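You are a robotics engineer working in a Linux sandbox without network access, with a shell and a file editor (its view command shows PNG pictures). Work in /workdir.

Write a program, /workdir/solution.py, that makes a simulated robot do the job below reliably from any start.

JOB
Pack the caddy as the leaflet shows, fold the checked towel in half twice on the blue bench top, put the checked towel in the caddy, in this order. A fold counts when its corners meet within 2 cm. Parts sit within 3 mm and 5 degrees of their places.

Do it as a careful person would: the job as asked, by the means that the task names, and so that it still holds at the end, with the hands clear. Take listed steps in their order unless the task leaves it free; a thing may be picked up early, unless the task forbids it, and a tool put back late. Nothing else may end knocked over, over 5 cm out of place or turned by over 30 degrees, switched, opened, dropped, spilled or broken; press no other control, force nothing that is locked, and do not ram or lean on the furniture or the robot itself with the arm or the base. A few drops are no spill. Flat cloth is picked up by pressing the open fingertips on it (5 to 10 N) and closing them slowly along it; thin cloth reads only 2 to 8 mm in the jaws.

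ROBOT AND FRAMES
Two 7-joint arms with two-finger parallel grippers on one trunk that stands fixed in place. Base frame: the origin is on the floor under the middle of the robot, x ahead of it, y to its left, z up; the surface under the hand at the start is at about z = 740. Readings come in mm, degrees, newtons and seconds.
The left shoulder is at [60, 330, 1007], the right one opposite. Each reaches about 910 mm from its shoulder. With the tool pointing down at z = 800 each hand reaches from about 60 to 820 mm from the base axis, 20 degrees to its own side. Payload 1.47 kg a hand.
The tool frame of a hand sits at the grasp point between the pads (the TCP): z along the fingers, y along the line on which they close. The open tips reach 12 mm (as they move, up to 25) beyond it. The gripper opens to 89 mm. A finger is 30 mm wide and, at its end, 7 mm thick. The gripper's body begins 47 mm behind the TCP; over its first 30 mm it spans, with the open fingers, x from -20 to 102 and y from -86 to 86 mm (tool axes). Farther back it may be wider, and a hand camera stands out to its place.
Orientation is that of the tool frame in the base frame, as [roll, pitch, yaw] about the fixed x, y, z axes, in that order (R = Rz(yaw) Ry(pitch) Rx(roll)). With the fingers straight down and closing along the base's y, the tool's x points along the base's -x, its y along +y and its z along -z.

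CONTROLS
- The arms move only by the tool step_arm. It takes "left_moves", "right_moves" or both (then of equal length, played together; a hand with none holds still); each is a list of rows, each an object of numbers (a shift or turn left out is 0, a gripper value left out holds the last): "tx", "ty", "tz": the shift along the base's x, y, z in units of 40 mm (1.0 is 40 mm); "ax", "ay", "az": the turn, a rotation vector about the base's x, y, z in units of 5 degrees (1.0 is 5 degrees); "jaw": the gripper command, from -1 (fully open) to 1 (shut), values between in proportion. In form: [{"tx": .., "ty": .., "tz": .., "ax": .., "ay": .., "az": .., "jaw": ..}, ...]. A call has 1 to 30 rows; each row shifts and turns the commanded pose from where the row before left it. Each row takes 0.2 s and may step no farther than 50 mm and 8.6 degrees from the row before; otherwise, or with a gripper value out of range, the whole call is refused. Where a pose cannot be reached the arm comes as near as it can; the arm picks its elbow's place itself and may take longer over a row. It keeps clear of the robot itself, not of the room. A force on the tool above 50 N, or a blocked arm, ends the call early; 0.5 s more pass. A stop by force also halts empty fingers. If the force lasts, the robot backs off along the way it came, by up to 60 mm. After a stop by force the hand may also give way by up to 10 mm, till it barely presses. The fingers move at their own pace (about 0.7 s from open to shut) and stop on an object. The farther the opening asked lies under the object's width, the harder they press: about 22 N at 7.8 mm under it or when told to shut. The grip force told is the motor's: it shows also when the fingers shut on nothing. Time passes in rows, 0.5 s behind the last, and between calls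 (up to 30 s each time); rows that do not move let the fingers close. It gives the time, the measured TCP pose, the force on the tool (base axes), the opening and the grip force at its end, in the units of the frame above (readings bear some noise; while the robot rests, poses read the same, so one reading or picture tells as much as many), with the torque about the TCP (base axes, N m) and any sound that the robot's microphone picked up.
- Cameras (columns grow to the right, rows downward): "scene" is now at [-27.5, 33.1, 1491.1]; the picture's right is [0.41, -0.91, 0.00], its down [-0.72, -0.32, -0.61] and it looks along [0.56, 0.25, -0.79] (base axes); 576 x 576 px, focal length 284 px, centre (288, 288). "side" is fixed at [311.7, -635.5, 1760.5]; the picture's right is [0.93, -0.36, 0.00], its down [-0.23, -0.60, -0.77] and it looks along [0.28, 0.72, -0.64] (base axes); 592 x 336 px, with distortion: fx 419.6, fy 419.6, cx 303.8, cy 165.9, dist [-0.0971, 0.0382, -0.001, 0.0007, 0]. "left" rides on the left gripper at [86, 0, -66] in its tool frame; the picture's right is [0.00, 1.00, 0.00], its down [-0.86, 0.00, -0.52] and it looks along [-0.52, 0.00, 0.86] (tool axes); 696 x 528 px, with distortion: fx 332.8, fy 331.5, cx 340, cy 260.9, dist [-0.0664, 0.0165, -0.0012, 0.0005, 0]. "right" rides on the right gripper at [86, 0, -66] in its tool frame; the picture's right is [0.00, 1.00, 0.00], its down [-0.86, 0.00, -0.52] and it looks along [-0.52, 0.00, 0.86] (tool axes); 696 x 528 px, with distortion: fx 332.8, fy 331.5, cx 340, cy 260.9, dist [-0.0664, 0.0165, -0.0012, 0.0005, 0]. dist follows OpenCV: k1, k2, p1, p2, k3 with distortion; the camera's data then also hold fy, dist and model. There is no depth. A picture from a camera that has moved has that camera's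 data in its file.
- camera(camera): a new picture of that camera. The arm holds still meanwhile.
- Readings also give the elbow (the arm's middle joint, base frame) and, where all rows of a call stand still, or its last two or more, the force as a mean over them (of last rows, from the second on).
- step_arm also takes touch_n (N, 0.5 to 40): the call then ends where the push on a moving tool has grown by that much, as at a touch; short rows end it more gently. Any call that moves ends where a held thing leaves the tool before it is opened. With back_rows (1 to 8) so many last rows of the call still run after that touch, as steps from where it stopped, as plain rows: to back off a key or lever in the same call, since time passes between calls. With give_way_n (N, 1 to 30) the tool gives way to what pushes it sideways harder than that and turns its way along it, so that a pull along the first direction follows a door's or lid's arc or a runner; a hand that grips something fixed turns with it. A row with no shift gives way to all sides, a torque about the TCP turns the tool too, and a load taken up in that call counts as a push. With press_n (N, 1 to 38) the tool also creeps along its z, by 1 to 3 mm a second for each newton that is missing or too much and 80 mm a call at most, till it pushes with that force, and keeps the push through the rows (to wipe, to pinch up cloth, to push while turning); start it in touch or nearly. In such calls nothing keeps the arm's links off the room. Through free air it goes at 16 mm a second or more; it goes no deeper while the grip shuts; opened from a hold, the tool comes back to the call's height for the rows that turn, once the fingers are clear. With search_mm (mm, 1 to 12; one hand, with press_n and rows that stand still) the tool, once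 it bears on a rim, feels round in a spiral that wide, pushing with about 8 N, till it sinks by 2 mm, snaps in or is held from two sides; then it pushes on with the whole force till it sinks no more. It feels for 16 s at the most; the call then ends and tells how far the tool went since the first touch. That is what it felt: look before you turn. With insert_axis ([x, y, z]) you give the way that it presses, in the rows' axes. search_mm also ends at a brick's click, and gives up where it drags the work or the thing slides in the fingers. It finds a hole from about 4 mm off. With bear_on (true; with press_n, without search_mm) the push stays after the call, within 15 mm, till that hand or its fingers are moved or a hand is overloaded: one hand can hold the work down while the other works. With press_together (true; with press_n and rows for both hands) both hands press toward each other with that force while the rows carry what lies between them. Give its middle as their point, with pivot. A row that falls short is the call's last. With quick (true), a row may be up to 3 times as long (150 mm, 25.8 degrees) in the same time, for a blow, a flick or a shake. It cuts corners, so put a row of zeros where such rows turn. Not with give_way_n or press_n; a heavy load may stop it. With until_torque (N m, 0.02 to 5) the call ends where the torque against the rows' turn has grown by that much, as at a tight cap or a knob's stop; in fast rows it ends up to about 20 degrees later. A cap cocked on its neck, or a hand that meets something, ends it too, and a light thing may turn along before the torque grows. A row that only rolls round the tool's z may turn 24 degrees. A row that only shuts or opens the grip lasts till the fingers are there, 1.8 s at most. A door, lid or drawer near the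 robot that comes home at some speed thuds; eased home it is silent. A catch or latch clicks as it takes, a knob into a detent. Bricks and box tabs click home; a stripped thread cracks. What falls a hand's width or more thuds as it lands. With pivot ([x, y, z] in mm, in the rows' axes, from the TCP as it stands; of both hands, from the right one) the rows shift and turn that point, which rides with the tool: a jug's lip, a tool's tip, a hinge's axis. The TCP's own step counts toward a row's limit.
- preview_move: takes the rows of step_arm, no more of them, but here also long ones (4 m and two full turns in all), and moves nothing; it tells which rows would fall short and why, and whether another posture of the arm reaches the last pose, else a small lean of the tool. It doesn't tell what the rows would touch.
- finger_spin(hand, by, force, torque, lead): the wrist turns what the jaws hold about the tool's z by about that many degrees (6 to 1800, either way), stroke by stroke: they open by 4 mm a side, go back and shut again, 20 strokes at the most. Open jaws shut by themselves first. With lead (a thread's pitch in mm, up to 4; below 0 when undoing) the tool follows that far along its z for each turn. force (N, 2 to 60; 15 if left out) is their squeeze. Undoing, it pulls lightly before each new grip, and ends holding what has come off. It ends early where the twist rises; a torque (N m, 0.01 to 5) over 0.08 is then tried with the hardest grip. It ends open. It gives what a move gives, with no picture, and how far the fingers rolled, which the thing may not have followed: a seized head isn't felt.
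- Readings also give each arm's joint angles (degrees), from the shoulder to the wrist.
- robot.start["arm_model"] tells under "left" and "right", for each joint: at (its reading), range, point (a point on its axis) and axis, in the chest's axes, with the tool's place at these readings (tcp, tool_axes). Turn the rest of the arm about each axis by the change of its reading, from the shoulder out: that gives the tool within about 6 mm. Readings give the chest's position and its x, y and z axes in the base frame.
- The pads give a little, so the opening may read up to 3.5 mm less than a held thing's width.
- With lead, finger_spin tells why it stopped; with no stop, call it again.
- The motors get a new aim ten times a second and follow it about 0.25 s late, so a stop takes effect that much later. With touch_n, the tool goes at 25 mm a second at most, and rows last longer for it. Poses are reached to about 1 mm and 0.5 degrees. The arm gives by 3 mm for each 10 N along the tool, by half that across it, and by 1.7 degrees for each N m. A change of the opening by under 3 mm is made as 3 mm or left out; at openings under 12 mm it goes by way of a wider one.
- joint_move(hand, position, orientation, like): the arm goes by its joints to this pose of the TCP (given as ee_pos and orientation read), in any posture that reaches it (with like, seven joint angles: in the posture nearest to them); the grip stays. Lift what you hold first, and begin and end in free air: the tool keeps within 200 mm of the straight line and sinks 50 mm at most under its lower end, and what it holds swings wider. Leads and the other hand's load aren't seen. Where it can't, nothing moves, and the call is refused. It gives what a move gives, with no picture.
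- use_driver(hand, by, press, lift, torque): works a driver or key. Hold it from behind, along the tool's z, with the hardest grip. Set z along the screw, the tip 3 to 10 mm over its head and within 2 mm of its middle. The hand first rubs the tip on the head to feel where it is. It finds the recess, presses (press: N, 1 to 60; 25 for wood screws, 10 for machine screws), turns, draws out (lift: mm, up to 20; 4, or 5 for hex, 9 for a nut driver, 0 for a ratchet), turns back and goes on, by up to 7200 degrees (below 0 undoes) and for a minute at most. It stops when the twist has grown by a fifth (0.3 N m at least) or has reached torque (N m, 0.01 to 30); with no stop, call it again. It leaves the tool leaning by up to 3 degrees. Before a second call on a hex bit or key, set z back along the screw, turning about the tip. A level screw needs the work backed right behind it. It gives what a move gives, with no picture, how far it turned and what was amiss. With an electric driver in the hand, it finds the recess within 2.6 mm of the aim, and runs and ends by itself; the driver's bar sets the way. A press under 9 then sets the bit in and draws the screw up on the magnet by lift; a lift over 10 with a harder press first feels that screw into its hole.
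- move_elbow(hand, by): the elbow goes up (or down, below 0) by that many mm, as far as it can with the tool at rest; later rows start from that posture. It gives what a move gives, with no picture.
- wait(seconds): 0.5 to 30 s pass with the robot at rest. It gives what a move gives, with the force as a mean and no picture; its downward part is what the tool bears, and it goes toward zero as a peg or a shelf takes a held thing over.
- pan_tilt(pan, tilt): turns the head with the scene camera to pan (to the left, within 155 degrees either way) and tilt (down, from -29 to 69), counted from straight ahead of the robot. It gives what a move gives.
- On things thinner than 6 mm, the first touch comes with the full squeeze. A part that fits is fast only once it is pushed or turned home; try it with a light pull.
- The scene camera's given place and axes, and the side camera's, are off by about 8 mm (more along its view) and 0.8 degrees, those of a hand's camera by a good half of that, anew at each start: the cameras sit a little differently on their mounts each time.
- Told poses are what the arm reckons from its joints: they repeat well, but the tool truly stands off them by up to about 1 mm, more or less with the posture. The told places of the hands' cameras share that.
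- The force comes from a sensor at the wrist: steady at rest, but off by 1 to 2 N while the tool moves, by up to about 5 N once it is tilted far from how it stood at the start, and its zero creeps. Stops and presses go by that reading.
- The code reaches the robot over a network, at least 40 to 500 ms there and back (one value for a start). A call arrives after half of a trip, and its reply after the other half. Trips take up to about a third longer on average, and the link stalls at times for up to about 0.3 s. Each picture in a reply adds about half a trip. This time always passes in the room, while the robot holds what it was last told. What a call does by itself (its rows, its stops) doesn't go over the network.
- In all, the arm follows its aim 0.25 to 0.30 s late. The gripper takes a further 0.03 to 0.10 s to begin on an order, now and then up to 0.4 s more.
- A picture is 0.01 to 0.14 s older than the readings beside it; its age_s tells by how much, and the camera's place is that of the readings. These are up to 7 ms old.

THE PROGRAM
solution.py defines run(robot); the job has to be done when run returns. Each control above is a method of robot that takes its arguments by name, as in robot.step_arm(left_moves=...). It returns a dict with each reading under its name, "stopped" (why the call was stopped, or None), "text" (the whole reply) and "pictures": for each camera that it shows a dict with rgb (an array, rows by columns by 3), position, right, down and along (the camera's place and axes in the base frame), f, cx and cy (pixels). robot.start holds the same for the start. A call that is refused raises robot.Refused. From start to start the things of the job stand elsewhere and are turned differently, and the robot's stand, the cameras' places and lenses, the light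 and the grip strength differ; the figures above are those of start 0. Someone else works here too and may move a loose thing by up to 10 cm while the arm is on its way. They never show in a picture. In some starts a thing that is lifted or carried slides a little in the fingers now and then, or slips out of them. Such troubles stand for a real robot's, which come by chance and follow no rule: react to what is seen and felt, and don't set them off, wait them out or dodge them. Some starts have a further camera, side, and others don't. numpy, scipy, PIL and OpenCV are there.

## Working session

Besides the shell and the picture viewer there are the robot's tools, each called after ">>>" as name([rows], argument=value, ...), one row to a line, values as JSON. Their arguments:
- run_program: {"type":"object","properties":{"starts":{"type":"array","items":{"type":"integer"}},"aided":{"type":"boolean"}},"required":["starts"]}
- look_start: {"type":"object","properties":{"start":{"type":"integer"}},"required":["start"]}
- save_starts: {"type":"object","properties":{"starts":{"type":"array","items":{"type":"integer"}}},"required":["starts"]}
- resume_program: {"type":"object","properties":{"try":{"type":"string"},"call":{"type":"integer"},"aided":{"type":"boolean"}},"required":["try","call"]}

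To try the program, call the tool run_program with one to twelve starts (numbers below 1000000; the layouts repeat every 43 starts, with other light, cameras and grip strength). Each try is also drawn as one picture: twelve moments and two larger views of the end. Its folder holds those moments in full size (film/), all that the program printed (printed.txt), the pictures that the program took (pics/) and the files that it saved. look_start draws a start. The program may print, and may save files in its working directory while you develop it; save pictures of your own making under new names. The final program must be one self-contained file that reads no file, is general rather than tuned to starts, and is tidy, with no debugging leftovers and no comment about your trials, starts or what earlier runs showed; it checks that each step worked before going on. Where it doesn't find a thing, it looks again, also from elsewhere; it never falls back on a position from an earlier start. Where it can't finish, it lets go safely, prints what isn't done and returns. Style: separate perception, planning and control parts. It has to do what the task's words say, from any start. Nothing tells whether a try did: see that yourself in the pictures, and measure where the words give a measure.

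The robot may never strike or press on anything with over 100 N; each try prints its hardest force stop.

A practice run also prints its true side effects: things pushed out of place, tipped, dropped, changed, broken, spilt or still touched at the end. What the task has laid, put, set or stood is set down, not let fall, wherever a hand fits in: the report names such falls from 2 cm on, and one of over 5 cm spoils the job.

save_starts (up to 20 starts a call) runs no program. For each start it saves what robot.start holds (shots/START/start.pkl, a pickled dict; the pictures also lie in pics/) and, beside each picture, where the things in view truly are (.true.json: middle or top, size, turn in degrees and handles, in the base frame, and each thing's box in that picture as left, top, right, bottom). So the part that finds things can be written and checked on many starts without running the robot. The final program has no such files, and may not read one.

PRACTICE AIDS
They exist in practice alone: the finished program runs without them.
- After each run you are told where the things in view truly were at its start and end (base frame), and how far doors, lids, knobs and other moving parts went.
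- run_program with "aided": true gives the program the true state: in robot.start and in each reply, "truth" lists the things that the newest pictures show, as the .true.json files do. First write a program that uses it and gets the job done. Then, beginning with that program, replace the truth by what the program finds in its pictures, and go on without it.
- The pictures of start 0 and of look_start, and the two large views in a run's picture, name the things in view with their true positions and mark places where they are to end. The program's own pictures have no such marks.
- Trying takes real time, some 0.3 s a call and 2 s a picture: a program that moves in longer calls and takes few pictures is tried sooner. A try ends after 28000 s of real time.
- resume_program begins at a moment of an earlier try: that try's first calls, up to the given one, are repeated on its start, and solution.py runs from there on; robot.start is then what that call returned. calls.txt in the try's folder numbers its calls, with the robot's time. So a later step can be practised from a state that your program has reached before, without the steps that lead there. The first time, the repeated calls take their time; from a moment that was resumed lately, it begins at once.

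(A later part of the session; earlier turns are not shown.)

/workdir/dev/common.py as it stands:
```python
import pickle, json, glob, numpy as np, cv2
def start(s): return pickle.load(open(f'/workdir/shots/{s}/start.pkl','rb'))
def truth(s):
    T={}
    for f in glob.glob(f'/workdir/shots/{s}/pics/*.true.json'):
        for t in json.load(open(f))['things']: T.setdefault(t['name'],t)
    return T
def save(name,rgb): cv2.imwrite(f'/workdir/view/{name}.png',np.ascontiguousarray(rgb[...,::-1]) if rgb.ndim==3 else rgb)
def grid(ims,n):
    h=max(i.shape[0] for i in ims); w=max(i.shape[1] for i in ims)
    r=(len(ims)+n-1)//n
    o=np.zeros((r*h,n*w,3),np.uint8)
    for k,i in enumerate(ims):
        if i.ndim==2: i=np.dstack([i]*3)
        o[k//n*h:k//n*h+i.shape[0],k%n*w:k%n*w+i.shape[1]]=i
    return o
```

```bash
cd /workdir/dev; python3 -c "
from common import *
for s in [0,1,2,3,8,11,22,25,43,44]:
    T=truth(s); d=start(s)
    print(s, d['left_ee_pos'], d['right_ee_pos'], d['text'].split('\n')[-1], d['chest position'] if 'chest position' in d else '')
    for k,t in T.items():
        print('   ',k,{a:b for a,b in t.items() if a not in('name','box','own_corners')})
"; python3 -c "
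from common import *
save('scenes',grid([start(s)['pictures']['scene']['rgb'][60:400,60:520] for s in range(12)],3))
"
```

```text
0 [420.3, 472.0, 1086.1] [344.7, -402.4, 1165.2] head pan, tilt: [23.9, 52.1] [-0.1, -0.3, 1006.8]
    wooden caddy {'centre': [438.0, 597.0, 861.0], 'size': [256.0, 316.0, 52.0], 'yaw': -180.0, 'tilt': 0, 'foot_top_z': [835.0, 887.0]}
    oil bottle {'centre': [617.0, 10.0, 890.0], 'size': [34.0, 34.0, 110.0], 'yaw': -10.0, 'tilt': 0, 'foot_top_z': [835.0, 945.0]}
    tape roll {'centre': [710.0, 315.0, 844.0], 'size': [54.0, 54.0, 19.0], 'yaw': -61.0, 'tilt': 0, 'foot_top_z': [835.0, 854.0]}
    round capacitor {'centre': [709.0, 208.0, 869.0], 'size': [28.0, 28.0, 69.0], 'yaw': -133.0, 'tilt': 0, 'foot_top_z': [835.0, 904.0]}
    pocket torch {'centre': [694.0, 541.0, 890.0], 'size': [40.0, 40.0, 110.0], 'yaw': -88.0, 'tilt': 0, 'foot_top_z': [835.0, 945.0]}
    grease tin {'centre': [648.0, 406.0, 858.0], 'size': [48.0, 48.0, 47.0], 'yaw': 0.0, 'tilt': 0, 'foot_top_z': [835.0, 882.0]}
    solder tube {'centre': [659.0, -53.0, 872.0], 'size': [23.0, 23.0, 75.0], 'yaw': 126.0, 'tilt': 0, 'foot_top_z': [835.0, 910.0]}
    copper wire reel {'centre': [522.0, 12.0, 860.0], 'size': [44.0, 44.0, 50.0], 'yaw': -94.0, 'tilt': 0, 'foot_top_z': [835.0, 885.0]}
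    fuse tube {'centre': [788.0, 86.0, 862.0], 'size': [27.0, 27.0, 54.0], 'yaw': 18.0, 'tilt': 0, 'foot_top_z': [835.0, 889.0]}
    checked towel {'centre': [461.0, 245.0, 836.0], 'corners': [[324.0, 423.0, 836.0], [321.0, 66.0, 836.0], [600.0, 68.0, 836.0], [594.0, 422.0, 836.0]], 'top_z': 846.0, 'lies_open': 0.99}
    blue bench top {'top': [685.0, 445.0, 835.0], 'size': [1080.0, 810.0], 'yaw': -90.0}
    caddy {'top': [438.0, 655.0, 843.0], 'size': [238.0, 182.0], 'yaw': -180.0}
1 [353.3, 450.0, 1135.7] [448.0, -429.7, 1175.2] head pan, tilt: [30.6, 57.0] [-0.1, -0.3, 1006.9]
    wooden caddy {'centre': [390.0, 712.0, 861.0], 'size': [256.0, 316.0, 52.0], 'yaw': -152.0, 'tilt': 0, 'foot_top_z': [835.0, 887.0]}
    oil bottle {'centre': [543.0, 118.0, 890.0], 'size': [34.0, 34.0, 110.0], 'yaw': -77.0, 'tilt': 0, 'foot_top_z': [835.0, 945.0]}
    tape roll {'centre': [537.0, 276.0, 844.0], 'size': [54.0, 54.0, 19.0], 'yaw': -172.0, 'tilt': 0, 'foot_top_z': [835.0, 854.0]}
    round capacitor {'centre': [585.0, -8.0, 869.0], 'size': [28.0, 28.0, 69.0], 'yaw': -73.0, 'tilt': 0, 'foot_top_z': [835.0, 904.0]}
    pocket torch {'centre': [593.0, 380.0, 890.0], 'size': [40.0, 40.0, 110.0], 'yaw': -73.0, 'tilt': 0, 'foot_top_z': [835.0, 945.0]}
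    grease tin {'centre': [695.0, 145.0, 858.0], 'size': [48.0, 48.0, 47.0], 'yaw': 106.0, 'tilt': 0, 'foot_top_z': [835.0, 882.0]}
    solder tube {'centre': [679.0, 36.0, 872.0], 'size': [23.0, 23.0, 75.0], 'yaw': -18.0, 'tilt': 0, 'foot_top_z': [835.0, 910.0]}
    copper wire reel {'centre': [729.0, 476.0, 860.0], 'size': [44.0, 44.0, 50.0], 'yaw': 170.0, 'tilt': 0, 'foot_top_z': [835.0, 885.0]}
    fuse tube {'centre': [601.0, 140.0, 862.0], 'size': [27.0, 27.0, 54.0], 'yaw': 6.0, 'tilt': 0, 'foot_top_z': [835.0, 889.0]}
    checked towel {'centre': [349.0, 271.0, 836.0], 'corners': [[199.0, 439.0, 836.0], [222.0, 83.0, 836.0], [500.0, 105.0, 836.0], [468.0, 458.0, 836.0]], 'top_z': 846.0, 'lies_open': 0.99}
    blue bench top {'top': [585.0, 445.0, 835.0], 'size': [1080.0, 810.0], 'yaw': -90.0}
    caddy {'top': [363.0, 763.0, 843.0], 'size': [238.0, 182.0], 'yaw': -152.0}
    open fan base {'centre': [540.0, -440.0, 775.0], 'size': [233.0, 129.0, 47.0], 'yaw': -90.0, 'tilt': 0, 'foot_top_z': [752.0, 799.0]}
2 [324.5, 424.0, 1134.7] [317.9, 39.2, 1182.7] head pan, tilt: [25.0, 54.9] [-0.0, -0.1, 1006.9]
    wooden caddy {'centre': [444.0, 643.0, 861.0], 'size': [256.0, 316.0, 52.0], 'yaw': -17.0, 'tilt': 0, 'foot_top_z': [835.0, 887.0]}
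    oil bottle {'centre': [493.0, -27.0, 890.0], 'size': [34.0, 34.0, 110.0], 'yaw': 8.0, 'tilt': 0, 'foot_top_z': [835.0, 945.0]}
    tape roll {'centre': [714.0, 363.0, 844.0], 'size': [54.0, 54.0, 19.0], 'yaw': 64.0, 'tilt': 0, 'foot_top_z': [835.0, 854.0]}
    round capacitor {'centre': [653.0, 226.0, 869.0], 'size': [28.0, 28.0, 69.0], 'yaw': 60.0, 'tilt': 0, 'foot_top_z': [835.0, 904.0]}
    pocket torch {'centre': [590.0, 213.0, 890.0], 'size': [40.0, 40.0, 110.0], 'yaw': 75.0, 'tilt': 0, 'foot_top_z': [835.0, 945.0]}
    grease tin {'centre': [616.0, 305.0, 858.0], 'size': [48.0, 48.0, 47.0], 'yaw': -60.0, 'tilt': 0, 'foot_top_z': [835.0, 882.0]}
    solder tube {'centre': [727.0, -40.0, 872.0], 'size': [23.0, 23.0, 75.0], 'yaw': -88.0, 'tilt': 0, 'foot_top_z': [835.0, 910.0]}
    copper wire reel {'centre': [593.0, 395.0, 860.0], 'size': [44.0, 44.0, 50.0], 'yaw': 174.0, 'tilt': 0, 'foot_top_z': [835.0, 885.0]}
    fuse tube {'centre': [816.0, -104.0, 862.0], 'size': [27.0, 27.0, 54.0], 'yaw': 29.0, 'tilt': 0, 'foot_top_z': [835.0, 889.0]}
    checked towel {'centre': [385.0, 205.0, 836.0], 'corners': [[232.0, 37.0, 836.0], [511.0, 18.0, 836.0], [529.0, 372.0, 836.0], [261.0, 393.0, 836.0]], 'top_z': 846.0, 'lies_open': 1.0}
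    blue bench top {'top': [635.0, 395.0, 835.0], 'size': [1080.0, 810.0], 'yaw': -90.0}
    caddy {'top': [427.0, 588.0, 843.0], 'size': [238.0, 182.0], 'yaw': -17.0}
3 [351.1, 457.3, 1124.2] [560.5, -457.5, 1080.6] head pan, tilt: [31.2, 58.9] [-0.1, 0.0, 1007.1]
    wooden caddy {'centre': [382.0, 620.0, 861.0], 'size': [256.0, 316.0, 52.0], 'yaw': 80.0, 'tilt': 0, 'foot_top_z': [835.0, 887.0]}
    oil bottle {'centre': [760.0, 83.0, 890.0], 'size': [34.0, 34.0, 110.0], 'yaw': 40.0, 'tilt': 0, 'foot_top_z': [835.0, 945.0]}
    tape roll {'centre': [583.0, 393.0, 844.0], 'size': [54.0, 54.0, 19.0], 'yaw': -35.0, 'tilt': 0, 'foot_top_z': [835.0, 854.0]}
    round capacitor {'centre': [520.0, -59.0, 869.0], 'size': [28.0, 28.0, 69.0], 'yaw': -16.0, 'tilt': 0, 'foot_top_z': [835.0, 904.0]}
    pocket torch {'centre': [646.0, 174.0, 890.0], 'size': [40.0, 40.0, 110.0], 'yaw': 136.0, 'tilt': 0, 'foot_top_z': [835.0, 945.0]}
    grease tin {'centre': [528.0, 116.0, 858.0], 'size': [48.0, 48.0, 47.0], 'yaw': 0.0, 'tilt': 0, 'foot_top_z': [835.0, 882.0]}
    solder tube {'centre': [628.0, -67.0, 872.0], 'size': [23.0, 23.0, 75.0], 'yaw': 79.0, 'tilt': 0, 'foot_top_z': [835.0, 910.0]}
    copper wire reel {'centre': [594.0, 291.0, 860.0], 'size': [44.0, 44.0, 50.0], 'yaw': -46.0, 'tilt': 0, 'foot_top_z': [835.0, 885.0]}
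    fuse tube {'centre': [592.0, 35.0, 862.0], 'size': [27.0, 27.0, 54.0], 'yaw': 56.0, 'tilt': 0, 'foot_top_z': [835.0, 889.0]}
    checked towel {'centre': [361.0, 145.0, 836.0], 'corners': [[224.0, 324.0, 836.0], [221.0, -33.0, 836.0], [500.0, -32.0, 836.0], [494.0, 322.0, 836.0]], 'top_z': 846.0, 'lies_open': 0.99}
    blue bench top {'top': [585.0, 345.0, 835.0], 'size': [1080.0, 810.0], 'yaw': -90.0}
    caddy {'top': [439.0, 610.0, 843.0], 'size': [238.0, 182.0], 'yaw': 80.0}
    open fan base {'centre': [540.0, -540.0, 775.0], 'size': [233.0, 129.0, 47.0], 'yaw': -90.0, 'tilt': 0, 'foot_top_z': [752.0, 799.0]}
    speed switch {'centre': [560.0, -333.0, 750.0], 'size': [34.0, 30.0, 21.0], 'yaw': -96.0, 'tilt': 0, 'foot_top_z': [740.0, 761.0]}
    terminal block {'centre': [640.0, -325.0, 749.0], 'size': [20.0, 36.0, 19.0], 'yaw': -78.0, 'tilt': 0, 'foot_top_z': [740.0, 759.0]}
    run capacitor {'centre': [481.0, -328.0, 749.0], 'size': [45.0, 20.0, 18.0], 'yaw': -82.0, 'tilt': 0, 'foot_top_z': [740.0, 758.0]}
8 [373.1, 520.6, 1094.0] [448.0, -428.8, 1096.3] head pan, tilt: [15.8, 47.8] [0.1, -0.1, 1006.9]
    wooden caddy {'centre': [517.0, 629.0, 861.0], 'size': [256.0, 316.0, 52.0], 'yaw': -90.0, 'tilt': 0, 'foot_top_z': [835.0, 887.0]}
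    oil bottle {'centre': [744.0, 200.0, 890.0], 'size': [34.0, 34.0, 110.0], 'yaw': -100.0, 'tilt': 0, 'foot_top_z': [835.0, 945.0]}
    tape roll {'centre': [710.0, 301.0, 844.0], 'size': [54.0, 54.0, 19.0], 'yaw': -160.0, 'tilt': 0, 'foot_top_z': [835.0, 854.0]}
    round capacitor {'centre': [703.0, -3.0, 869.0], 'size': [28.0, 28.0, 69.0], 'yaw': 128.0, 'tilt': 0, 'foot_top_z': [835.0, 904.0]}
    pocket torch {'centre': [581.0, 413.0, 890.0], 'size': [40.0, 40.0, 110.0], 'yaw': -80.0, 'tilt': 0, 'foot_top_z': [835.0, 945.0]}
    grease tin {'centre': [709.0, 100.0, 858.0], 'size': [48.0, 48.0, 47.0], 'yaw': -99.0, 'tilt': 0, 'foot_top_z': [835.0, 882.0]}
    solder tube {'centre': [497.0, -86.0, 872.0], 'size': [23.0, 23.0, 75.0], 'yaw': 64.0, 'tilt': 0, 'foot_top_z': [835.0, 910.0]}
    copper wire reel {'centre': [636.0, 161.0, 860.0], 'size': [44.0, 44.0, 50.0], 'yaw': 106.0, 'tilt': 0, 'foot_top_z': [835.0, 885.0]}
    fuse tube {'centre': [684.0, 227.0, 862.0], 'size': [27.0, 27.0, 54.0], 'yaw': -74.0, 'tilt': 0, 'foot_top_z': [835.0, 889.0]}
    checked towel {'centre': [446.0, 152.0, 836.0], 'corners': [[310.0, 332.0, 836.0], [304.0, -25.0, 836.0], [583.0, -26.0, 836.0], [580.0, 328.0, 836.0]], 'top_z': 846.0, 'lies_open': 1.0}
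    blue bench top {'top': [685.0, 395.0, 835.0], 'size': [1080.0, 810.0], 'yaw': -90.0}
    caddy {'top': [459.0, 629.0, 843.0], 'size': [238.0, 182.0], 'yaw': -90.0}
    open fan base {'centre': [640.0, -490.0, 775.0], 'size': [233.0, 129.0, 47.0], 'yaw': -90.0, 'tilt': 0, 'foot_top_z': [752.0, 799.0]}
    run capacitor {'centre': [581.0, -278.0, 749.0], 'size': [45.0, 20.0, 18.0], 'yaw': -82.0, 'tilt': 0, 'foot_top_z': [740.0, 758.0]}
    speed switch {'centre': [660.0, -283.0, 750.0], 'size': [34.0, 30.0, 21.0], 'yaw': -96.0, 'tilt': 0, 'foot_top_z': [740.0, 761.0]}
    cross screw {'centre': [585.0, -683.0, 760.0], 'size': [9.0, 9.0, 16.0], 'yaw': 90.0, 'tilt': 0, 'foot_top_z': [752.0, 768.0]}
11 [407.1, 462.2, 1086.5] [344.8, -402.9, 1130.5] head pan, tilt: [28.7, 57.2] [0.1, -0.1, 1007.1]
    wooden caddy {'centre': [392.0, 657.0, 861.0], 'size': [256.0, 316.0, 52.0], 'yaw': -154.0, 'tilt': 0, 'foot_top_z': [835.0, 887.0]}
    oil bottle {'centre': [618.0, 53.0, 890.0], 'size': [34.0, 34.0, 110.0], 'yaw': 4.0, 'tilt': 0, 'foot_top_z': [835.0, 945.0]}
    tape roll {'centre': [698.0, 380.0, 844.0], 'size': [54.0, 54.0, 19.0], 'yaw': -95.0, 'tilt': 0, 'foot_top_z': [835.0, 854.0]}
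    round capacitor {'centre': [583.0, 170.0, 869.0], 'size': [28.0, 28.0, 69.0], 'yaw': 86.0, 'tilt': 0, 'foot_top_z': [835.0, 904.0]}
    pocket torch {'centre': [631.0, 318.0, 890.0], 'size': [40.0, 40.0, 110.0], 'yaw': 97.0, 'tilt': 0, 'foot_top_z': [835.0, 945.0]}
    grease tin {'centre': [558.0, 335.0, 858.0], 'size': [48.0, 48.0, 47.0], 'yaw': -81.0, 'tilt': 0, 'foot_top_z': [835.0, 882.0]}
    solder tube {'centre': [537.0, 206.0, 872.0], 'size': [23.0, 23.0, 75.0], 'yaw': -22.0, 'tilt': 0, 'foot_top_z': [835.0, 910.0]}
    copper wire reel {'centre': [519.0, -26.0, 860.0], 'size': [44.0, 44.0, 50.0], 'yaw': 65.0, 'tilt': 0, 'foot_top_z': [835.0, 885.0]}
    fuse tube {'centre': [633.0, 196.0, 862.0], 'size': [27.0, 27.0, 54.0], 'yaw': -80.0, 'tilt': 0, 'foot_top_z': [835.0, 889.0]}
    checked towel {'centre': [323.0, 149.0, 836.0], 'corners': [[177.0, -25.0, 836.0], [456.0, -32.0, 836.0], [461.0, 322.0, 836.0], [192.0, 332.0, 836.0]], 'top_z': 846.0, 'lies_open': 0.99}
    blue bench top {'top': [585.0, 395.0, 835.0], 'size': [1080.0, 810.0], 'yaw': -90.0}
    caddy {'top': [366.0, 710.0, 843.0], 'size': [238.0, 182.0], 'yaw': -154.0}
    caddy leaflet {'centre': [706.0, 651.0, 968.0], 'size': [420.0, 193.0, 265.0], 'yaw': -90.0, 'tilt': 0, 'foot_top_z': [835.0, 1100.0]}
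    open fan base {'centre': [540.0, -490.0, 775.0], 'size': [233.0, 129.0, 47.0], 'yaw': -90.0, 'tilt': 0, 'foot_top_z': [752.0, 799.0]}
    run capacitor {'centre': [480.0, -278.0, 749.0], 'size': [45.0, 20.0, 18.0], 'yaw': -82.0, 'tilt': 0, 'foot_top_z': [740.0, 758.0]}
22 [376.3, 519.1, 1088.3] [448.2, -429.1, 1097.6] head pan, tilt: [25.8, 53.2] [-0.2, -0.0, 1006.8]
    wooden caddy {'centre': [430.0, 691.0, 861.0], 'size': [256.0, 316.0, 52.0], 'yaw': -21.0, 'tilt': 0, 'foot_top_z': [835.0, 887.0]}
    oil bottle {'centre': [647.0, 150.0, 890.0], 'size': [34.0, 34.0, 110.0], 'yaw': -116.0, 'tilt': 0, 'foot_top_z': [835.0, 945.0]}
    tape roll {'centre': [633.0, 266.0, 844.0], 'size': [54.0, 54.0, 19.0], 'yaw': -55.0, 'tilt': 0, 'foot_top_z': [835.0, 854.0]}
    round capacitor {'centre': [700.0, -65.0, 869.0], 'size': [28.0, 28.0, 69.0], 'yaw': -4.0, 'tilt': 0, 'foot_top_z': [835.0, 904.0]}
    pocket torch {'centre': [752.0, 276.0, 890.0], 'size': [40.0, 40.0, 110.0], 'yaw': 145.0, 'tilt': 0, 'foot_top_z': [835.0, 945.0]}
    grease tin {'centre': [597.0, 385.0, 858.0], 'size': [48.0, 48.0, 47.0], 'yaw': -101.0, 'tilt': 0, 'foot_top_z': [835.0, 882.0]}
    solder tube {'centre': [593.0, -32.0, 872.0], 'size': [23.0, 23.0, 75.0], 'yaw': -64.0, 'tilt': 0, 'foot_top_z': [835.0, 910.0]}
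    copper wire reel {'centre': [775.0, 194.0, 860.0], 'size': [44.0, 44.0, 50.0], 'yaw': 121.0, 'tilt': 0, 'foot_top_z': [835.0, 885.0]}
    fuse tube {'centre': [690.0, 16.0, 862.0], 'size': [27.0, 27.0, 54.0], 'yaw': -122.0, 'tilt': 0, 'foot_top_z': [835.0, 889.0]}
    checked towel {'centre': [385.0, 173.0, 836.0], 'corners': [[239.0, -1.0, 836.0], [518.0, -8.0, 836.0], [523.0, 346.0, 836.0], [254.0, 356.0, 836.0]], 'top_z': 846.0, 'lies_open': 0.99}
    blue bench top {'top': [635.0, 395.0, 835.0], 'size': [1080.0, 810.0], 'yaw': -90.0}
    caddy {'top': [410.0, 637.0, 843.0], 'size': [238.0, 182.0], 'yaw': -21.0}
    open fan base {'centre': [590.0, -490.0, 775.0], 'size': [233.0, 129.0, 47.0], 'yaw': -90.0, 'tilt': 0, 'foot_top_z': [752.0, 799.0]}
    run capacitor {'centre': [531.0, -278.0, 749.0], 'size': [45.0, 20.0, 18.0], 'yaw': -82.0, 'tilt': 0, 'foot_top_z': [740.0, 758.0]}
    speed switch {'centre': [610.0, -283.0, 750.0], 'size': [34.0, 30.0, 21.0], 'yaw': -96.0, 'tilt': 0, 'foot_top_z': [740.0, 761.0]}
    cross screw {'centre': [535.0, -683.0, 760.0], 'size': [9.0, 9.0, 16.0], 'yaw': 90.0, 'tilt': 0, 'foot_top_z': [752.0, 768.0]}
25 [417.4, 513.5, 1089.8] [462.6, 14.0, 1085.3] head pan, tilt: [34.4, 56.2] [0.0, 0.2, 1006.9]
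    wooden caddy {'centre': [339.0, 761.0, 861.0], 'size': [256.0, 316.0, 52.0], 'yaw': -7.0, 'tilt': 0, 'foot_top_z': [835.0, 887.0]}
    oil bottle {'centre': [586.0, 236.0, 890.0], 'size': [34.0, 34.0, 110.0], 'yaw': -72.0, 'tilt': 0, 'foot_top_z': [835.0, 945.0]}
    tape roll {'centre': [591.0, 137.0, 844.0], 'size': [54.0, 54.0, 19.0], 'yaw': -91.0, 'tilt': 0, 'foot_top_z': [835.0, 854.0]}
    round capacitor {'centre': [542.0, 58.0, 869.0], 'size': [28.0, 28.0, 69.0], 'yaw': 67.0, 'tilt': 0, 'foot_top_z': [835.0, 904.0]}
    pocket torch {'centre': [532.0, 598.0, 890.0], 'size': [40.0, 40.0, 110.0], 'yaw': 14.0, 'tilt': 0, 'foot_top_z': [835.0, 945.0]}
    grease tin {'centre': [614.0, 403.0, 858.0], 'size': [48.0, 48.0, 47.0], 'yaw': -19.0, 'tilt': 0, 'foot_top_z': [835.0, 882.0]}
    solder tube {'centre': [470.0, 27.0, 872.0], 'size': [23.0, 23.0, 75.0], 'yaw': 23.0, 'tilt': 0, 'foot_top_z': [835.0, 910.0]}
    copper wire reel {'centre': [674.0, 75.0, 860.0], 'size': [44.0, 44.0, 50.0], 'yaw': 77.0, 'tilt': 0, 'foot_top_z': [835.0, 885.0]}
    fuse tube {'centre': [655.0, 285.0, 862.0], 'size': [27.0, 27.0, 54.0], 'yaw': -110.0, 'tilt': 0, 'foot_top_z': [835.0, 889.0]}
    checked towel {'centre': [347.0, 250.0, 836.0], 'corners': [[180.0, 401.0, 836.0], [241.0, 49.0, 836.0], [515.0, 101.0, 836.0], [445.0, 448.0, 836.0]], 'top_z': 846.0, 'lies_open': 1.0}
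    blue bench top {'top': [585.0, 495.0, 835.0], 'size': [1080.0, 810.0], 'yaw': -90.0}
    caddy {'top': [332.0, 703.0, 843.0], 'size': [238.0, 182.0], 'yaw': -7.0}
    run capacitor {'centre': [480.0, -178.0, 749.0], 'size': [45.0, 20.0, 18.0], 'yaw': -82.0, 'tilt': 0, 'foot_top_z': [740.0, 758.0]}
    caddy leaflet {'centre': [701.0, 725.0, 968.0], 'size': [420.0, 193.0, 265.0], 'yaw': -97.0, 'tilt': 0, 'foot_top_z': [835.0, 1100.0]}
    speed switch {'centre': [560.0, -183.0, 750.0], 'size': [34.0, 30.0, 21.0], 'yaw': -96.0, 'tilt': 0, 'foot_top_z': [740.0, 761.0]}
    terminal block {'centre': [640.0, -175.0, 749.0], 'size': [20.0, 36.0, 19.0], 'yaw': -78.0, 'tilt': 0, 'foot_top_z': [740.0, 759.0]}
43 [392.0, 507.0, 1095.8] [390.1, 22.9, 1153.4] head pan, tilt: [22.2, 51.7] [-0.0, -0.1, 1007.0]
    wooden caddy {'centre': [438.0, 597.0, 861.0], 'size': [256.0, 316.0, 52.0], 'yaw': -180.0, 'tilt': 0, 'foot_top_z': [835.0, 887.0]}
    oil bottle {'centre': [617.0, 11.0, 890.0], 'size': [34.0, 34.0, 110.0], 'yaw': -10.0, 'tilt': 0, 'foot_top_z': [835.0, 945.0]}
    tape roll {'centre': [710.0, 315.0, 844.0], 'size': [54.0, 54.0, 19.0], 'yaw': -61.0, 'tilt': 0, 'foot_top_z': [835.0, 854.0]}
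    round capacitor {'centre': [709.0, 209.0, 869.0], 'size': [28.0, 28.0, 69.0], 'yaw': -133.0, 'tilt': 0, 'foot_top_z': [835.0, 904.0]}
    pocket torch {'centre': [694.0, 542.0, 890.0], 'size': [40.0, 40.0, 110.0], 'yaw': -88.0, 'tilt': 0, 'foot_top_z': [835.0, 945.0]}
    grease tin {'centre': [648.0, 407.0, 858.0], 'size': [48.0, 48.0, 47.0], 'yaw': 0.0, 'tilt': 0, 'foot_top_z': [835.0, 882.0]}
    solder tube {'centre': [659.0, -52.0, 872.0], 'size': [23.0, 23.0, 75.0], 'yaw': 126.0, 'tilt': 0, 'foot_top_z': [835.0, 910.0]}
    copper wire reel {'centre': [522.0, 13.0, 860.0], 'size': [44.0, 44.0, 50.0], 'yaw': -94.0, 'tilt': 0, 'foot_top_z': [835.0, 885.0]}
    fuse tube {'centre': [788.0, 86.0, 862.0], 'size': [27.0, 27.0, 54.0], 'yaw': 18.0, 'tilt': 0, 'foot_top_z': [835.0, 889.0]}
    checked towel {'centre': [461.0, 245.0, 836.0], 'corners': [[324.0, 424.0, 836.0], [321.0, 67.0, 836.0], [600.0, 68.0, 836.0], [594.0, 422.0, 836.0]], 'top_z': 846.0, 'lies_open': 0.99}
    blue bench top {'top': [685.0, 445.0, 835.0], 'size': [1080.0, 810.0], 'yaw': -90.0}
    caddy {'top': [438.0, 655.0, 843.0], 'size': [238.0, 182.0], 'yaw': -180.0}
44 [394.2, 471.8, 1090.2] [462.6, 6.7, 1104.5] head pan, tilt: [30.8, 57.0] [0.0, 0.3, 1007.0]
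    wooden caddy {'centre': [390.0, 712.0, 861.0], 'size': [256.0, 316.0, 52.0], 'yaw': -152.0, 'tilt': 0, 'foot_top_z': [835.0, 887.0]}
    oil bottle {'centre': [543.0, 118.0, 890.0], 'size': [34.0, 34.0, 110.0], 'yaw': -77.0, 'tilt': 0, 'foot_top_z': [835.0, 945.0]}
    tape roll {'centre': [537.0, 276.0, 844.0], 'size': [54.0, 54.0, 19.0], 'yaw': -172.0, 'tilt': 0, 'foot_top_z': [835.0, 854.0]}
    round capacitor {'centre': [585.0, -8.0, 869.0], 'size': [28.0, 28.0, 69.0], 'yaw': -73.0, 'tilt': 0, 'foot_top_z': [835.0, 904.0]}
    pocket torch {'centre': [593.0, 380.0, 890.0], 'size': [40.0, 40.0, 110.0], 'yaw': -73.0, 'tilt': 0, 'foot_top_z': [835.0, 945.0]}
    grease tin {'centre': [695.0, 145.0, 858.0], 'size': [48.0, 48.0, 47.0], 'yaw': 106.0, 'tilt': 0, 'foot_top_z': [835.0, 882.0]}
    solder tube {'centre': [679.0, 36.0, 872.0], 'size': [23.0, 23.0, 75.0], 'yaw': -18.0, 'tilt': 0, 'foot_top_z': [835.0, 910.0]}
    copper wire reel {'centre': [729.0, 476.0, 860.0], 'size': [44.0, 44.0, 50.0], 'yaw': 170.0, 'tilt': 0, 'foot_top_z': [835.0, 885.0]}
    fuse tube {'centre': [601.0, 140.0, 862.0], 'size': [27.0, 27.0, 54.0], 'yaw': 6.0, 'tilt': 0, 'foot_top_z': [835.0, 889.0]}
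    checked towel {'centre': [349.0, 271.0, 836.0], 'corners': [[199.0, 439.0, 836.0], [222.0, 83.0, 836.0], [500.0, 105.0, 836.0], [468.0, 458.0, 836.0]], 'top_z': 846.0, 'lies_open': 0.99}
    blue bench top {'top': [585.0, 445.0, 835.0], 'size': [1080.0, 810.0], 'yaw': -90.0}
    caddy {'top': [363.0, 763.0, 843.0], 'size': [238.0, 182.0], 'yaw': -152.0}
    run capacitor {'centre': [481.0, -228.0, 749.0], 'size': [45.0, 20.0, 18.0], 'yaw': -82.0, 'tilt': 0, 'foot_top_z': [740.0, 758.0]}
    speed switch {'centre': [560.0, -233.0, 750.0], 'size': [34.0, 30.0, 21.0], 'yaw': -96.0, 'tilt': 0, 'foot_top_z': [740.0, 761.0]}
```

View /workdir/view/scenes.png

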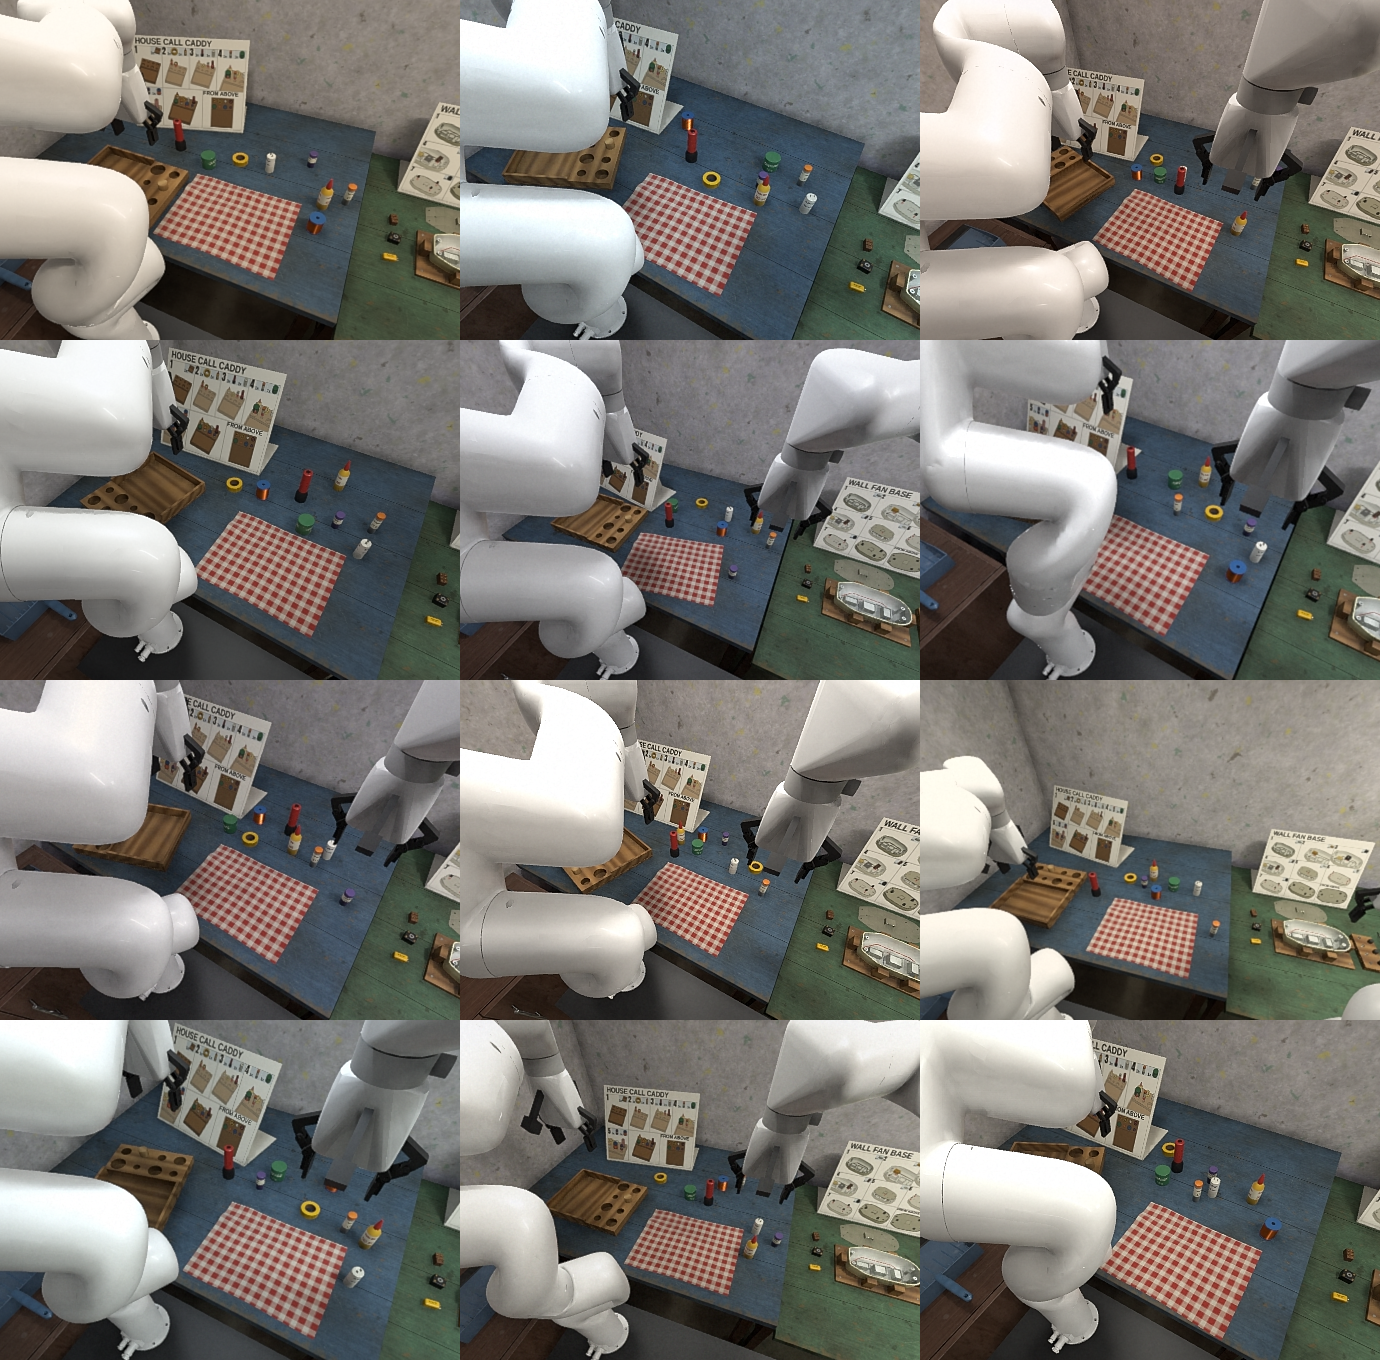

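```bash
cd /workdir/dev; python3 -c "
from common import *
import itertools
P=['oil bottle','tape roll','round capacitor','pocket torch','grease tin','solder tube','copper wire reel','fuse tube']
for s in range(43):
    T=truth(s); d=start(s)
    if (s+43)<60:
        for k,v in truth(s+43).items(): T.setdefault(k,v)
    pts={p:np.array(T[p]['centre'][:2]) for p in P if p in T}
    md=min((np.linalg.norm(pts[a]-pts[b])-T[a]['size'][0]/2-T[b]['size'][0]/2,a,b) for a,b in itertools.combinations(pts,2))
    rl=max((np.linalg.norm(v-[60,330]),k,v.tolist()) for k,v in pts.items())
    c=np.array(T['checked towel']['own_corners'])[:,:2]
    e=c[1]-c[0]
    lf=T.get('caddy leaflet')
    print(s,len(pts),'gap %.0f'%md[0],'far %.0f'%rl[0],rl[2],'towel ang %.0f'%np.degrees(np.arctan2(e[1],e[0])),'%.0f'%np.linalg.norm(e),'xmin',c[:,0].min(),'edge',T['blue bench top']['top'][0]-405, lf and (lf['centre'],lf['yaw']), 'side' in d['pictures'], d['pictures']['scene']['f'], d['pictures']['left']['f'],d['pictures']['left']['rgb'].shape, d['right_ee_pos'])
"
python3 - <<'E'
from common import *
ims=[]
for s in [0,3,8,10,43,46,51,53]:
    im=start(s)['pictures']['scene']['rgb']
    ims.append(cv2.resize(im[60:260,130:330],None,fx=2,fy=2,interpolation=cv2.INTER_CUBIC))
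save('a',grid(ims,4))
E
```

```text
0 8 gap 47 far 768 [788.0, 86.0] towel ang 0 279 xmin 321.0 edge 280.0 None True 284.3 332.8 (528, 696, 3) [344.7, -402.4, 1165.2]
1 8 gap 32 far 685 [679.0, 36.0] towel ang 5 279 xmin 199.0 edge 180.0 None True 287.4 332.8 (528, 696, 3) [448.0, -429.7, 1175.2]
2 8 gap 30 far 872 [816.0, -104.0] towel ang -4 280 xmin 232.0 edge 230.0 None True 233.3 332.8 (528, 696, 3) [317.9, 39.2, 1182.7]
3 8 gap 54 far 742 [760.0, 83.0] towel ang 0 279 xmin 221.0 edge 180.0 None True 270.1 332.8 (528, 696, 3) [560.5, -457.5, 1080.6]
4 8 gap 59 far 721 [780.0, 359.0] towel ang 13 279 xmin 230.0 edge 230.0 None True 220.2 332.8 (528, 696, 3) [390.9, 22.6, 1154.9]
5 8 gap 59 far 686 [744.0, 275.0] towel ang 1 279 xmin 190.0 edge 180.0 None True 279.3 332.8 (528, 696, 3) [314.8, 58.5, 1187.9]
6 8 gap 38 far 624 [641.0, 102.0] towel ang 0 279 xmin 221.0 edge 180.0 None True 264.0 332.8 (528, 696, 3) [391.1, 25.1, 1132.3]
7 8 gap 42 far 660 [718.0, 281.0] towel ang 0 279 xmin 223.0 edge 180.0 ([805.0, 654.0, 968.0], -89.0) True 216.8 332.8 (528, 696, 3) [318.5, 39.0, 1167.4]
8 8 gap 35 far 724 [703.0, -3.0] towel ang -0 279 xmin 304.0 edge 280.0 None True 221.9 332.8 (528, 696, 3) [448.0, -428.8, 1096.3]
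9 8 gap 37 far 684 [682.0, 45.0] towel ang -0 279 xmin 203.0 edge 180.0 ([768.0, 519.0, 968.0], -102.0) True 279.8 332.8 (528, 696, 3) [318.5, 36.6, 1185.5]
10 8 gap 38 far 760 [777.0, 78.0] towel ang 2 279 xmin 260.0 edge 230.0 None True 226.0 332.8 (528, 696, 3) [391.9, 8.7, 1144.6]
11 8 gap 29 far 640 [698.0, 380.0] towel ang -1 279 xmin 177.0 edge 180.0 ([706.0, 651.0, 968.0], -90.0) True 274.4 332.8 (528, 696, 3) [344.8, -402.9, 1130.5]
12 8 gap 31 far 741 [710.0, -25.0] towel ang 0 279 xmin 221.0 edge 180.0 None True 235.2 332.8 (528, 696, 3) [392.0, -0.7, 1137.8]
13 8 gap 41 far 749 [619.0, -168.0] towel ang 10 279 xmin 180.0 edge 180.0 ([713.0, 626.0, 968.0], -88.0) True 223.6 332.8 (528, 696, 3) [344.8, -402.6, 1154.0]
14 8 gap 36 far 746 [693.0, -64.0] towel ang -9 278 xmin 233.0 edge 230.0 None True 231.0 332.8 (528, 696, 3) [448.3, -428.8, 1166.3]
15 8 gap 37 far 762 [696.0, -89.0] towel ang -6 279 xmin 177.0 edge 180.0 ([699.0, 499.0, 968.0], -91.0) True 233.8 332.8 (528, 696, 3) [390.9, 7.8, 1176.4]
16 8 gap 43 far 715 [640.0, -88.0] towel ang 3 279 xmin 208.0 edge 180.0 None True 227.1 332.8 (528, 696, 3) [383.8, 77.9, 1104.2]
17 8 gap 50 far 775 [720.0, -76.0] towel ang -2 279 xmin 186.0 edge 180.0 ([692.0, 621.0, 968.0], -99.0) True 268.4 332.8 (528, 696, 3) [462.5, -18.3, 1097.0]
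18 8 gap 32 far 711 [756.0, 475.0] towel ang 1 279 xmin 197.0 edge 180.0 None True 224.3 332.8 (528, 696, 3) [344.8, -402.5, 1186.8]
19 8 gap 39 far 743 [800.0, 399.0] towel ang -4 280 xmin 278.0 edge 280.0 None True 237.0 332.8 (528, 696, 3) [462.6, 18.8, 1100.1]
20 8 gap 54 far 808 [831.0, 88.0] towel ang 2 279 xmin 256.0 edge 230.0 None True 228.3 332.8 (528, 696, 3) [391.6, 12.6, 1134.6]
21 8 gap 59 far 843 [806.0, -62.0] towel ang 0 279 xmin 271.0 edge 230.0 ([762.0, 652.0, 968.0], -90.0) True 243.5 332.8 (528, 696, 3) [462.2, 21.1, 1087.2]
22 8 gap 43 far 752 [700.0, -65.0] towel ang -1 279 xmin 239.0 edge 230.0 None True 225.2 332.8 (528, 696, 3) [448.2, -429.1, 1097.6]
23 8 gap 50 far 652 [657.0, 67.0] towel ang -1 279 xmin 215.0 edge 180.0 None True 246.9 332.8 (528, 696, 3) [391.6, 3.0, 1132.4]
24 8 gap 50 far 765 [744.0, -13.0] towel ang 0 279 xmin 221.0 edge 180.0 ([716.0, 648.0, 968.0], -96.0) True 259.3 332.8 (528, 696, 3) [317.1, 45.2, 1175.3]
25 8 gap 52 far 665 [674.0, 75.0] towel ang 11 279 xmin 180.0 edge 180.0 ([701.0, 725.0, 968.0], -97.0) True 229.0 332.8 (528, 696, 3) [462.6, 14.0, 1085.3]
26 8 gap 30 far 707 [766.0, 364.0] towel ang 0 279 xmin 271.0 edge 230.0 None True 245.0 332.8 (528, 696, 3) [462.7, 3.3, 1081.2]
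27 8 gap 47 far 750 [663.0, -116.0] towel ang 6 279 xmin 236.0 edge 230.0 ([704.0, 708.0, 968.0], -91.0) True 220.7 332.8 (528, 696, 3) [319.9, 8.1, 1186.2]
28 8 gap 49 far 776 [834.0, 382.0] towel ang 3 279 xmin 239.0 edge 230.0 None True 273.7 332.8 (528, 696, 3) [390.3, 30.7, 1095.9]
29 8 gap 37 far 736 [716.0, -4.0] towel ang 1 279 xmin 251.0 edge 230.0 None True 234.2 332.8 (528, 696, 3) [448.3, -429.0, 1093.5]
30 8 gap 53 far 728 [786.0, 274.0] towel ang -2 279 xmin 190.0 edge 180.0 None True 295.1 332.8 (528, 696, 3) [391.0, 22.7, 1104.1]
31 8 gap 46 far 743 [792.0, 205.0] towel ang -3 279 xmin 254.0 edge 230.0 None True 227.8 332.8 (528, 696, 3) [319.1, 28.8, 1185.5]
32 8 gap 31 far 715 [670.0, -43.0] towel ang 3 278 xmin 196.0 edge 180.0 ([743.0, 725.0, 968.0], -106.0) True 254.0 332.8 (528, 696, 3) [345.2, -402.1, 1160.3]
33 8 gap 44 far 772 [806.0, 133.0] towel ang 7 279 xmin 298.0 edge 280.0 None True 288.0 332.8 (528, 696, 3) [344.9, -402.6, 1107.8]
34 8 gap 49 far 715 [700.0, 12.0] towel ang -2 279 xmin 203.0 edge 180.0 None True 252.2 332.8 (528, 696, 3) [391.2, 17.5, 1129.8]
35 8 gap 38 far 652 [637.0, 27.0] towel ang 2 279 xmin 183.0 edge 180.0 ([740.0, 585.0, 968.0], -96.0) True 292.5 332.8 (528, 696, 3) [389.4, 39.8, 1092.9]
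36 8 gap 26 far 707 [746.0, 159.0] towel ang 2 280 xmin 228.0 edge 180.0 None True 242.8 332.8 (528, 696, 3) [448.0, -429.8, 1114.2]
37 8 gap 48 far 708 [681.0, -9.0] towel ang 0 279 xmin 221.0 edge 180.0 ([719.0, 589.0, 968.0], -98.0) True 231.9 332.8 (528, 696, 3) [462.8, 1.2, 1113.4]
38 8 gap 33 far 640 [689.0, 212.0] towel ang 2 275 xmin 189.0 edge 180.0 None True 279.1 332.8 (528, 696, 3) [344.8, -402.5, 1122.6]
39 8 gap 57 far 709 [646.0, -69.0] towel ang 3 279 xmin 193.0 edge 180.0 ([669.0, 627.0, 968.0], -103.0) True 235.4 332.8 (528, 696, 3) [389.4, 33.0, 1107.9]
40 8 gap 42 far 670 [729.0, 288.0] towel ang -3 279 xmin 180.0 edge 180.0 None True 222.1 332.8 (528, 696, 3) [344.8, -402.8, 1178.6]
41 8 gap 45 far 672 [721.0, 208.0] towel ang 0 279 xmin 221.0 edge 180.0 None True 224.8 332.8 (528, 696, 3) [391.4, 3.9, 1125.4]
42 8 gap 45 far 733 [734.0, 41.0] towel ang 0 280 xmin 184.0 edge 180.0 ([773.0, 634.0, 968.0], -74.0) True 247.4 332.8 (528, 696, 3) [344.4, -403.4, 1140.3]
```

View /workdir/view/a.png

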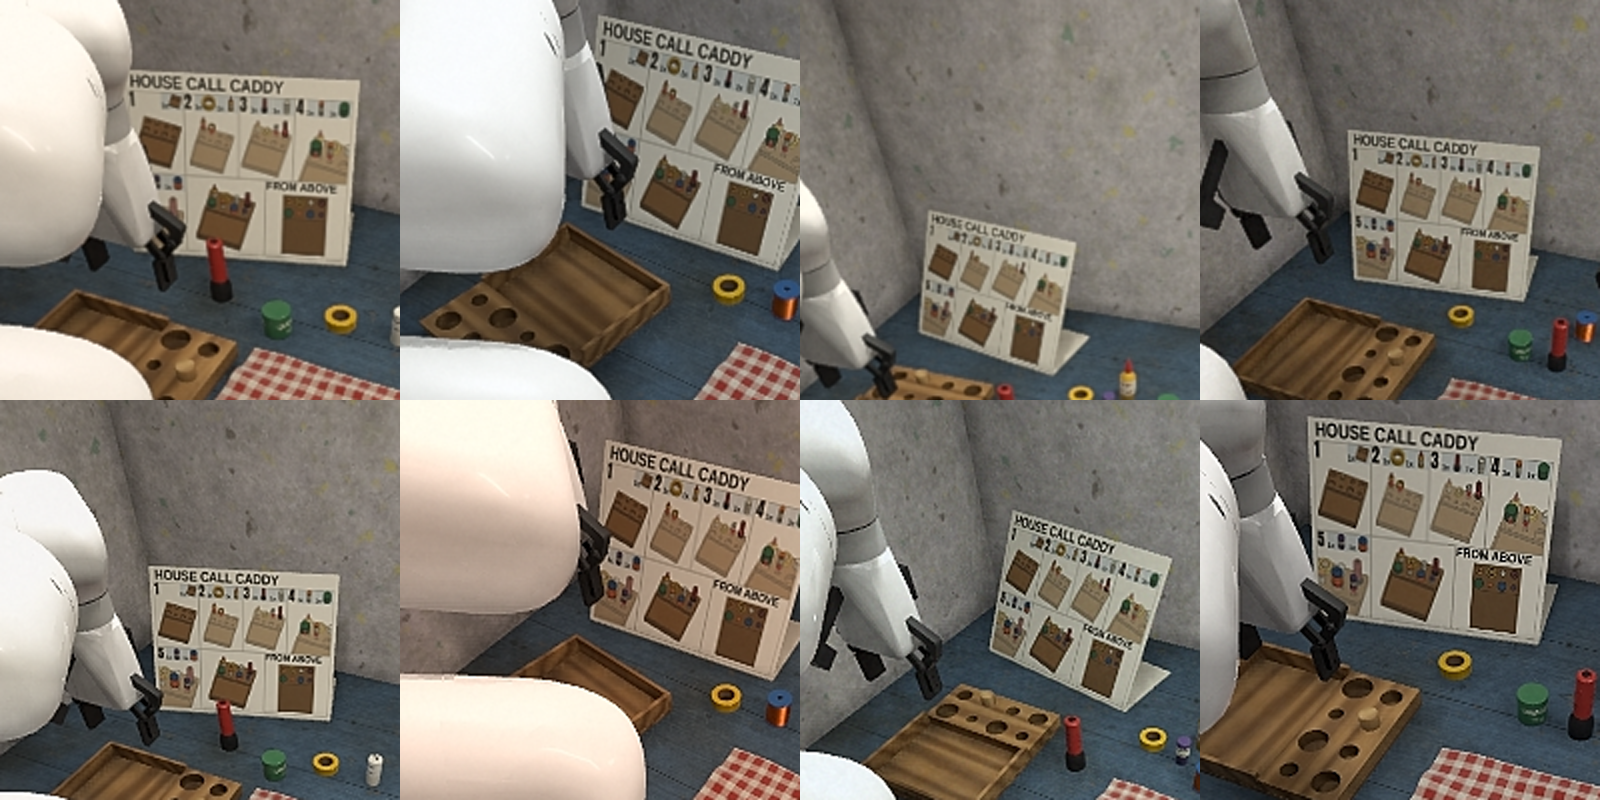

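```bash
cd /workdir; cat > dev/explib.py <<'E'
import numpy as np, time, pickle
from scipy.spatial.transform import Rotation as Rot
def rotof(o): return Rot.from_euler('xyz',o,degrees=True).as_matrix()
def toolR(az,tilt=0.0):
    """tool x (camera side) toward azimuth az; fingers lean toward az by tilt"""
    a,t=np.radians(az),np.radians(tilt)
    h=np.array([np.cos(a),np.sin(a),0]); u=np.array([0,0,1.])
    z=-u*np.cos(t)+h*np.sin(t); x=h*np.cos(t)+u*np.sin(t)
    return np.column_stack([x,np.cross(z,x),z])
class Bot:
    def __init__(s,robot):
        s.r=robot; s.last=robot.start; s.log=[]
    def pose(s,h): return np.array(s.last[h+'_ee_pos'],float),rotof(s.last[h+'_orientation'])
    def rows(s,p0,R0,p,R,step=40,ang=8,jaw=None,n=None):
        d=np.array(p)-p0; w=Rot.from_matrix(R@R0.T).as_rotvec(degrees=True)
        n=n or int(max(1,np.ceil(np.linalg.norm(d)/step),np.ceil(np.linalg.norm(w)/ang)))
        r=dict(zip(['tx','ty','tz','ax','ay','az'],map(float,np.r_[d/40/n,w/5/n])))
        if jaw is not None: r['jaw']=jaw
        return [dict(r) for _ in range(n)]
    def step(s,**k):
        t=time.time(); s.last=s.r.step_arm(**k); s.dt=time.time()-t
        if s.last['stopped']: print('STOP',s.last['stopped'])
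        return s.last
    def move(s,h,p,R=None,step=40,ang=8,jaw=None,**k):
        p0,R0=s.pose(h); R=R0 if R is None else R
        rows=s.rows(p0,R0,p,R,step,ang,jaw)
        for i in range(0,len(rows),30):
            s.step(**{h+'_moves':rows[i:i+30]},**k)
            if s.last['stopped']: break
        p1,R1=s.pose(h)
        print('move',h,np.round(p,1),'err',np.round(p1-p,1),round(np.degrees(Rot.from_matrix(R1@R.T).magnitude()),1),'t',s.last['t'],'q',s.last[h+'_joint angles'],'F',s.last[h+'_contact_force'],'w',s.last[h+'_grip_width'],list(s.last.get('pictures',{})))
        return s.last
    def cam(s,c):
        r=s.r.camera(camera=c); s.log.append(r); return r
    def dump(s,name='log.pkl'): pickle.dump(s.log,open(name,'wb'))
E
cat dev/explib.py > solution.py; cat >> solution.py <<'E'
def run(robot):
    b=Bot(robot)
    print([a for a in dir(robot) if not a.startswith('_')])
    T={t['name']:t for t in robot.start['truth']}
    c=np.array(T['wooden caddy']['centre'])
    p,R=b.pose('left')
    r=b.move('left',[p[0],p[1],1120]); print(r['text']); print(r.keys())
    r=b.move('left',[400,560,1120],toolR(180,-35)); 
    r=b.cam('left'); print(r['text']); print(r.keys())
    b.move('left',[560,600,1090],toolR(180,-22)); b.cam('left')
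    b.move('left',[620,560,1050],toolR(180,-22)); b.cam('left')
    b.move('left',[620,660,1050],toolR(180,-22)); b.cam('left')
    b.move('left',[450,500,1120],toolR(180,0)); 
    b.move('left',[450,500,1120],toolR(110,0)); 
    b.move('left',[450,500,1100],toolR(30,30)); b.cam('left')
    b.move('left',[c[0],c[1]-90,1000],toolR(30,30)); b.cam('left')
    b.move('left',[c[0],c[1],1100],toolR(30,30)); b.cam('left')
    b.move('left',[640,330,1050],toolR(0,30)); b.cam('left')
    b.move('left',[640,60,1050],toolR(-20,30)); b.cam('left')
    r=robot.preview_move(left_moves=[dict(tx=5.,tz=-3.)]); print(r)
    b.cam('scene')
    b.dump()
E
```

```text
(no output)
```

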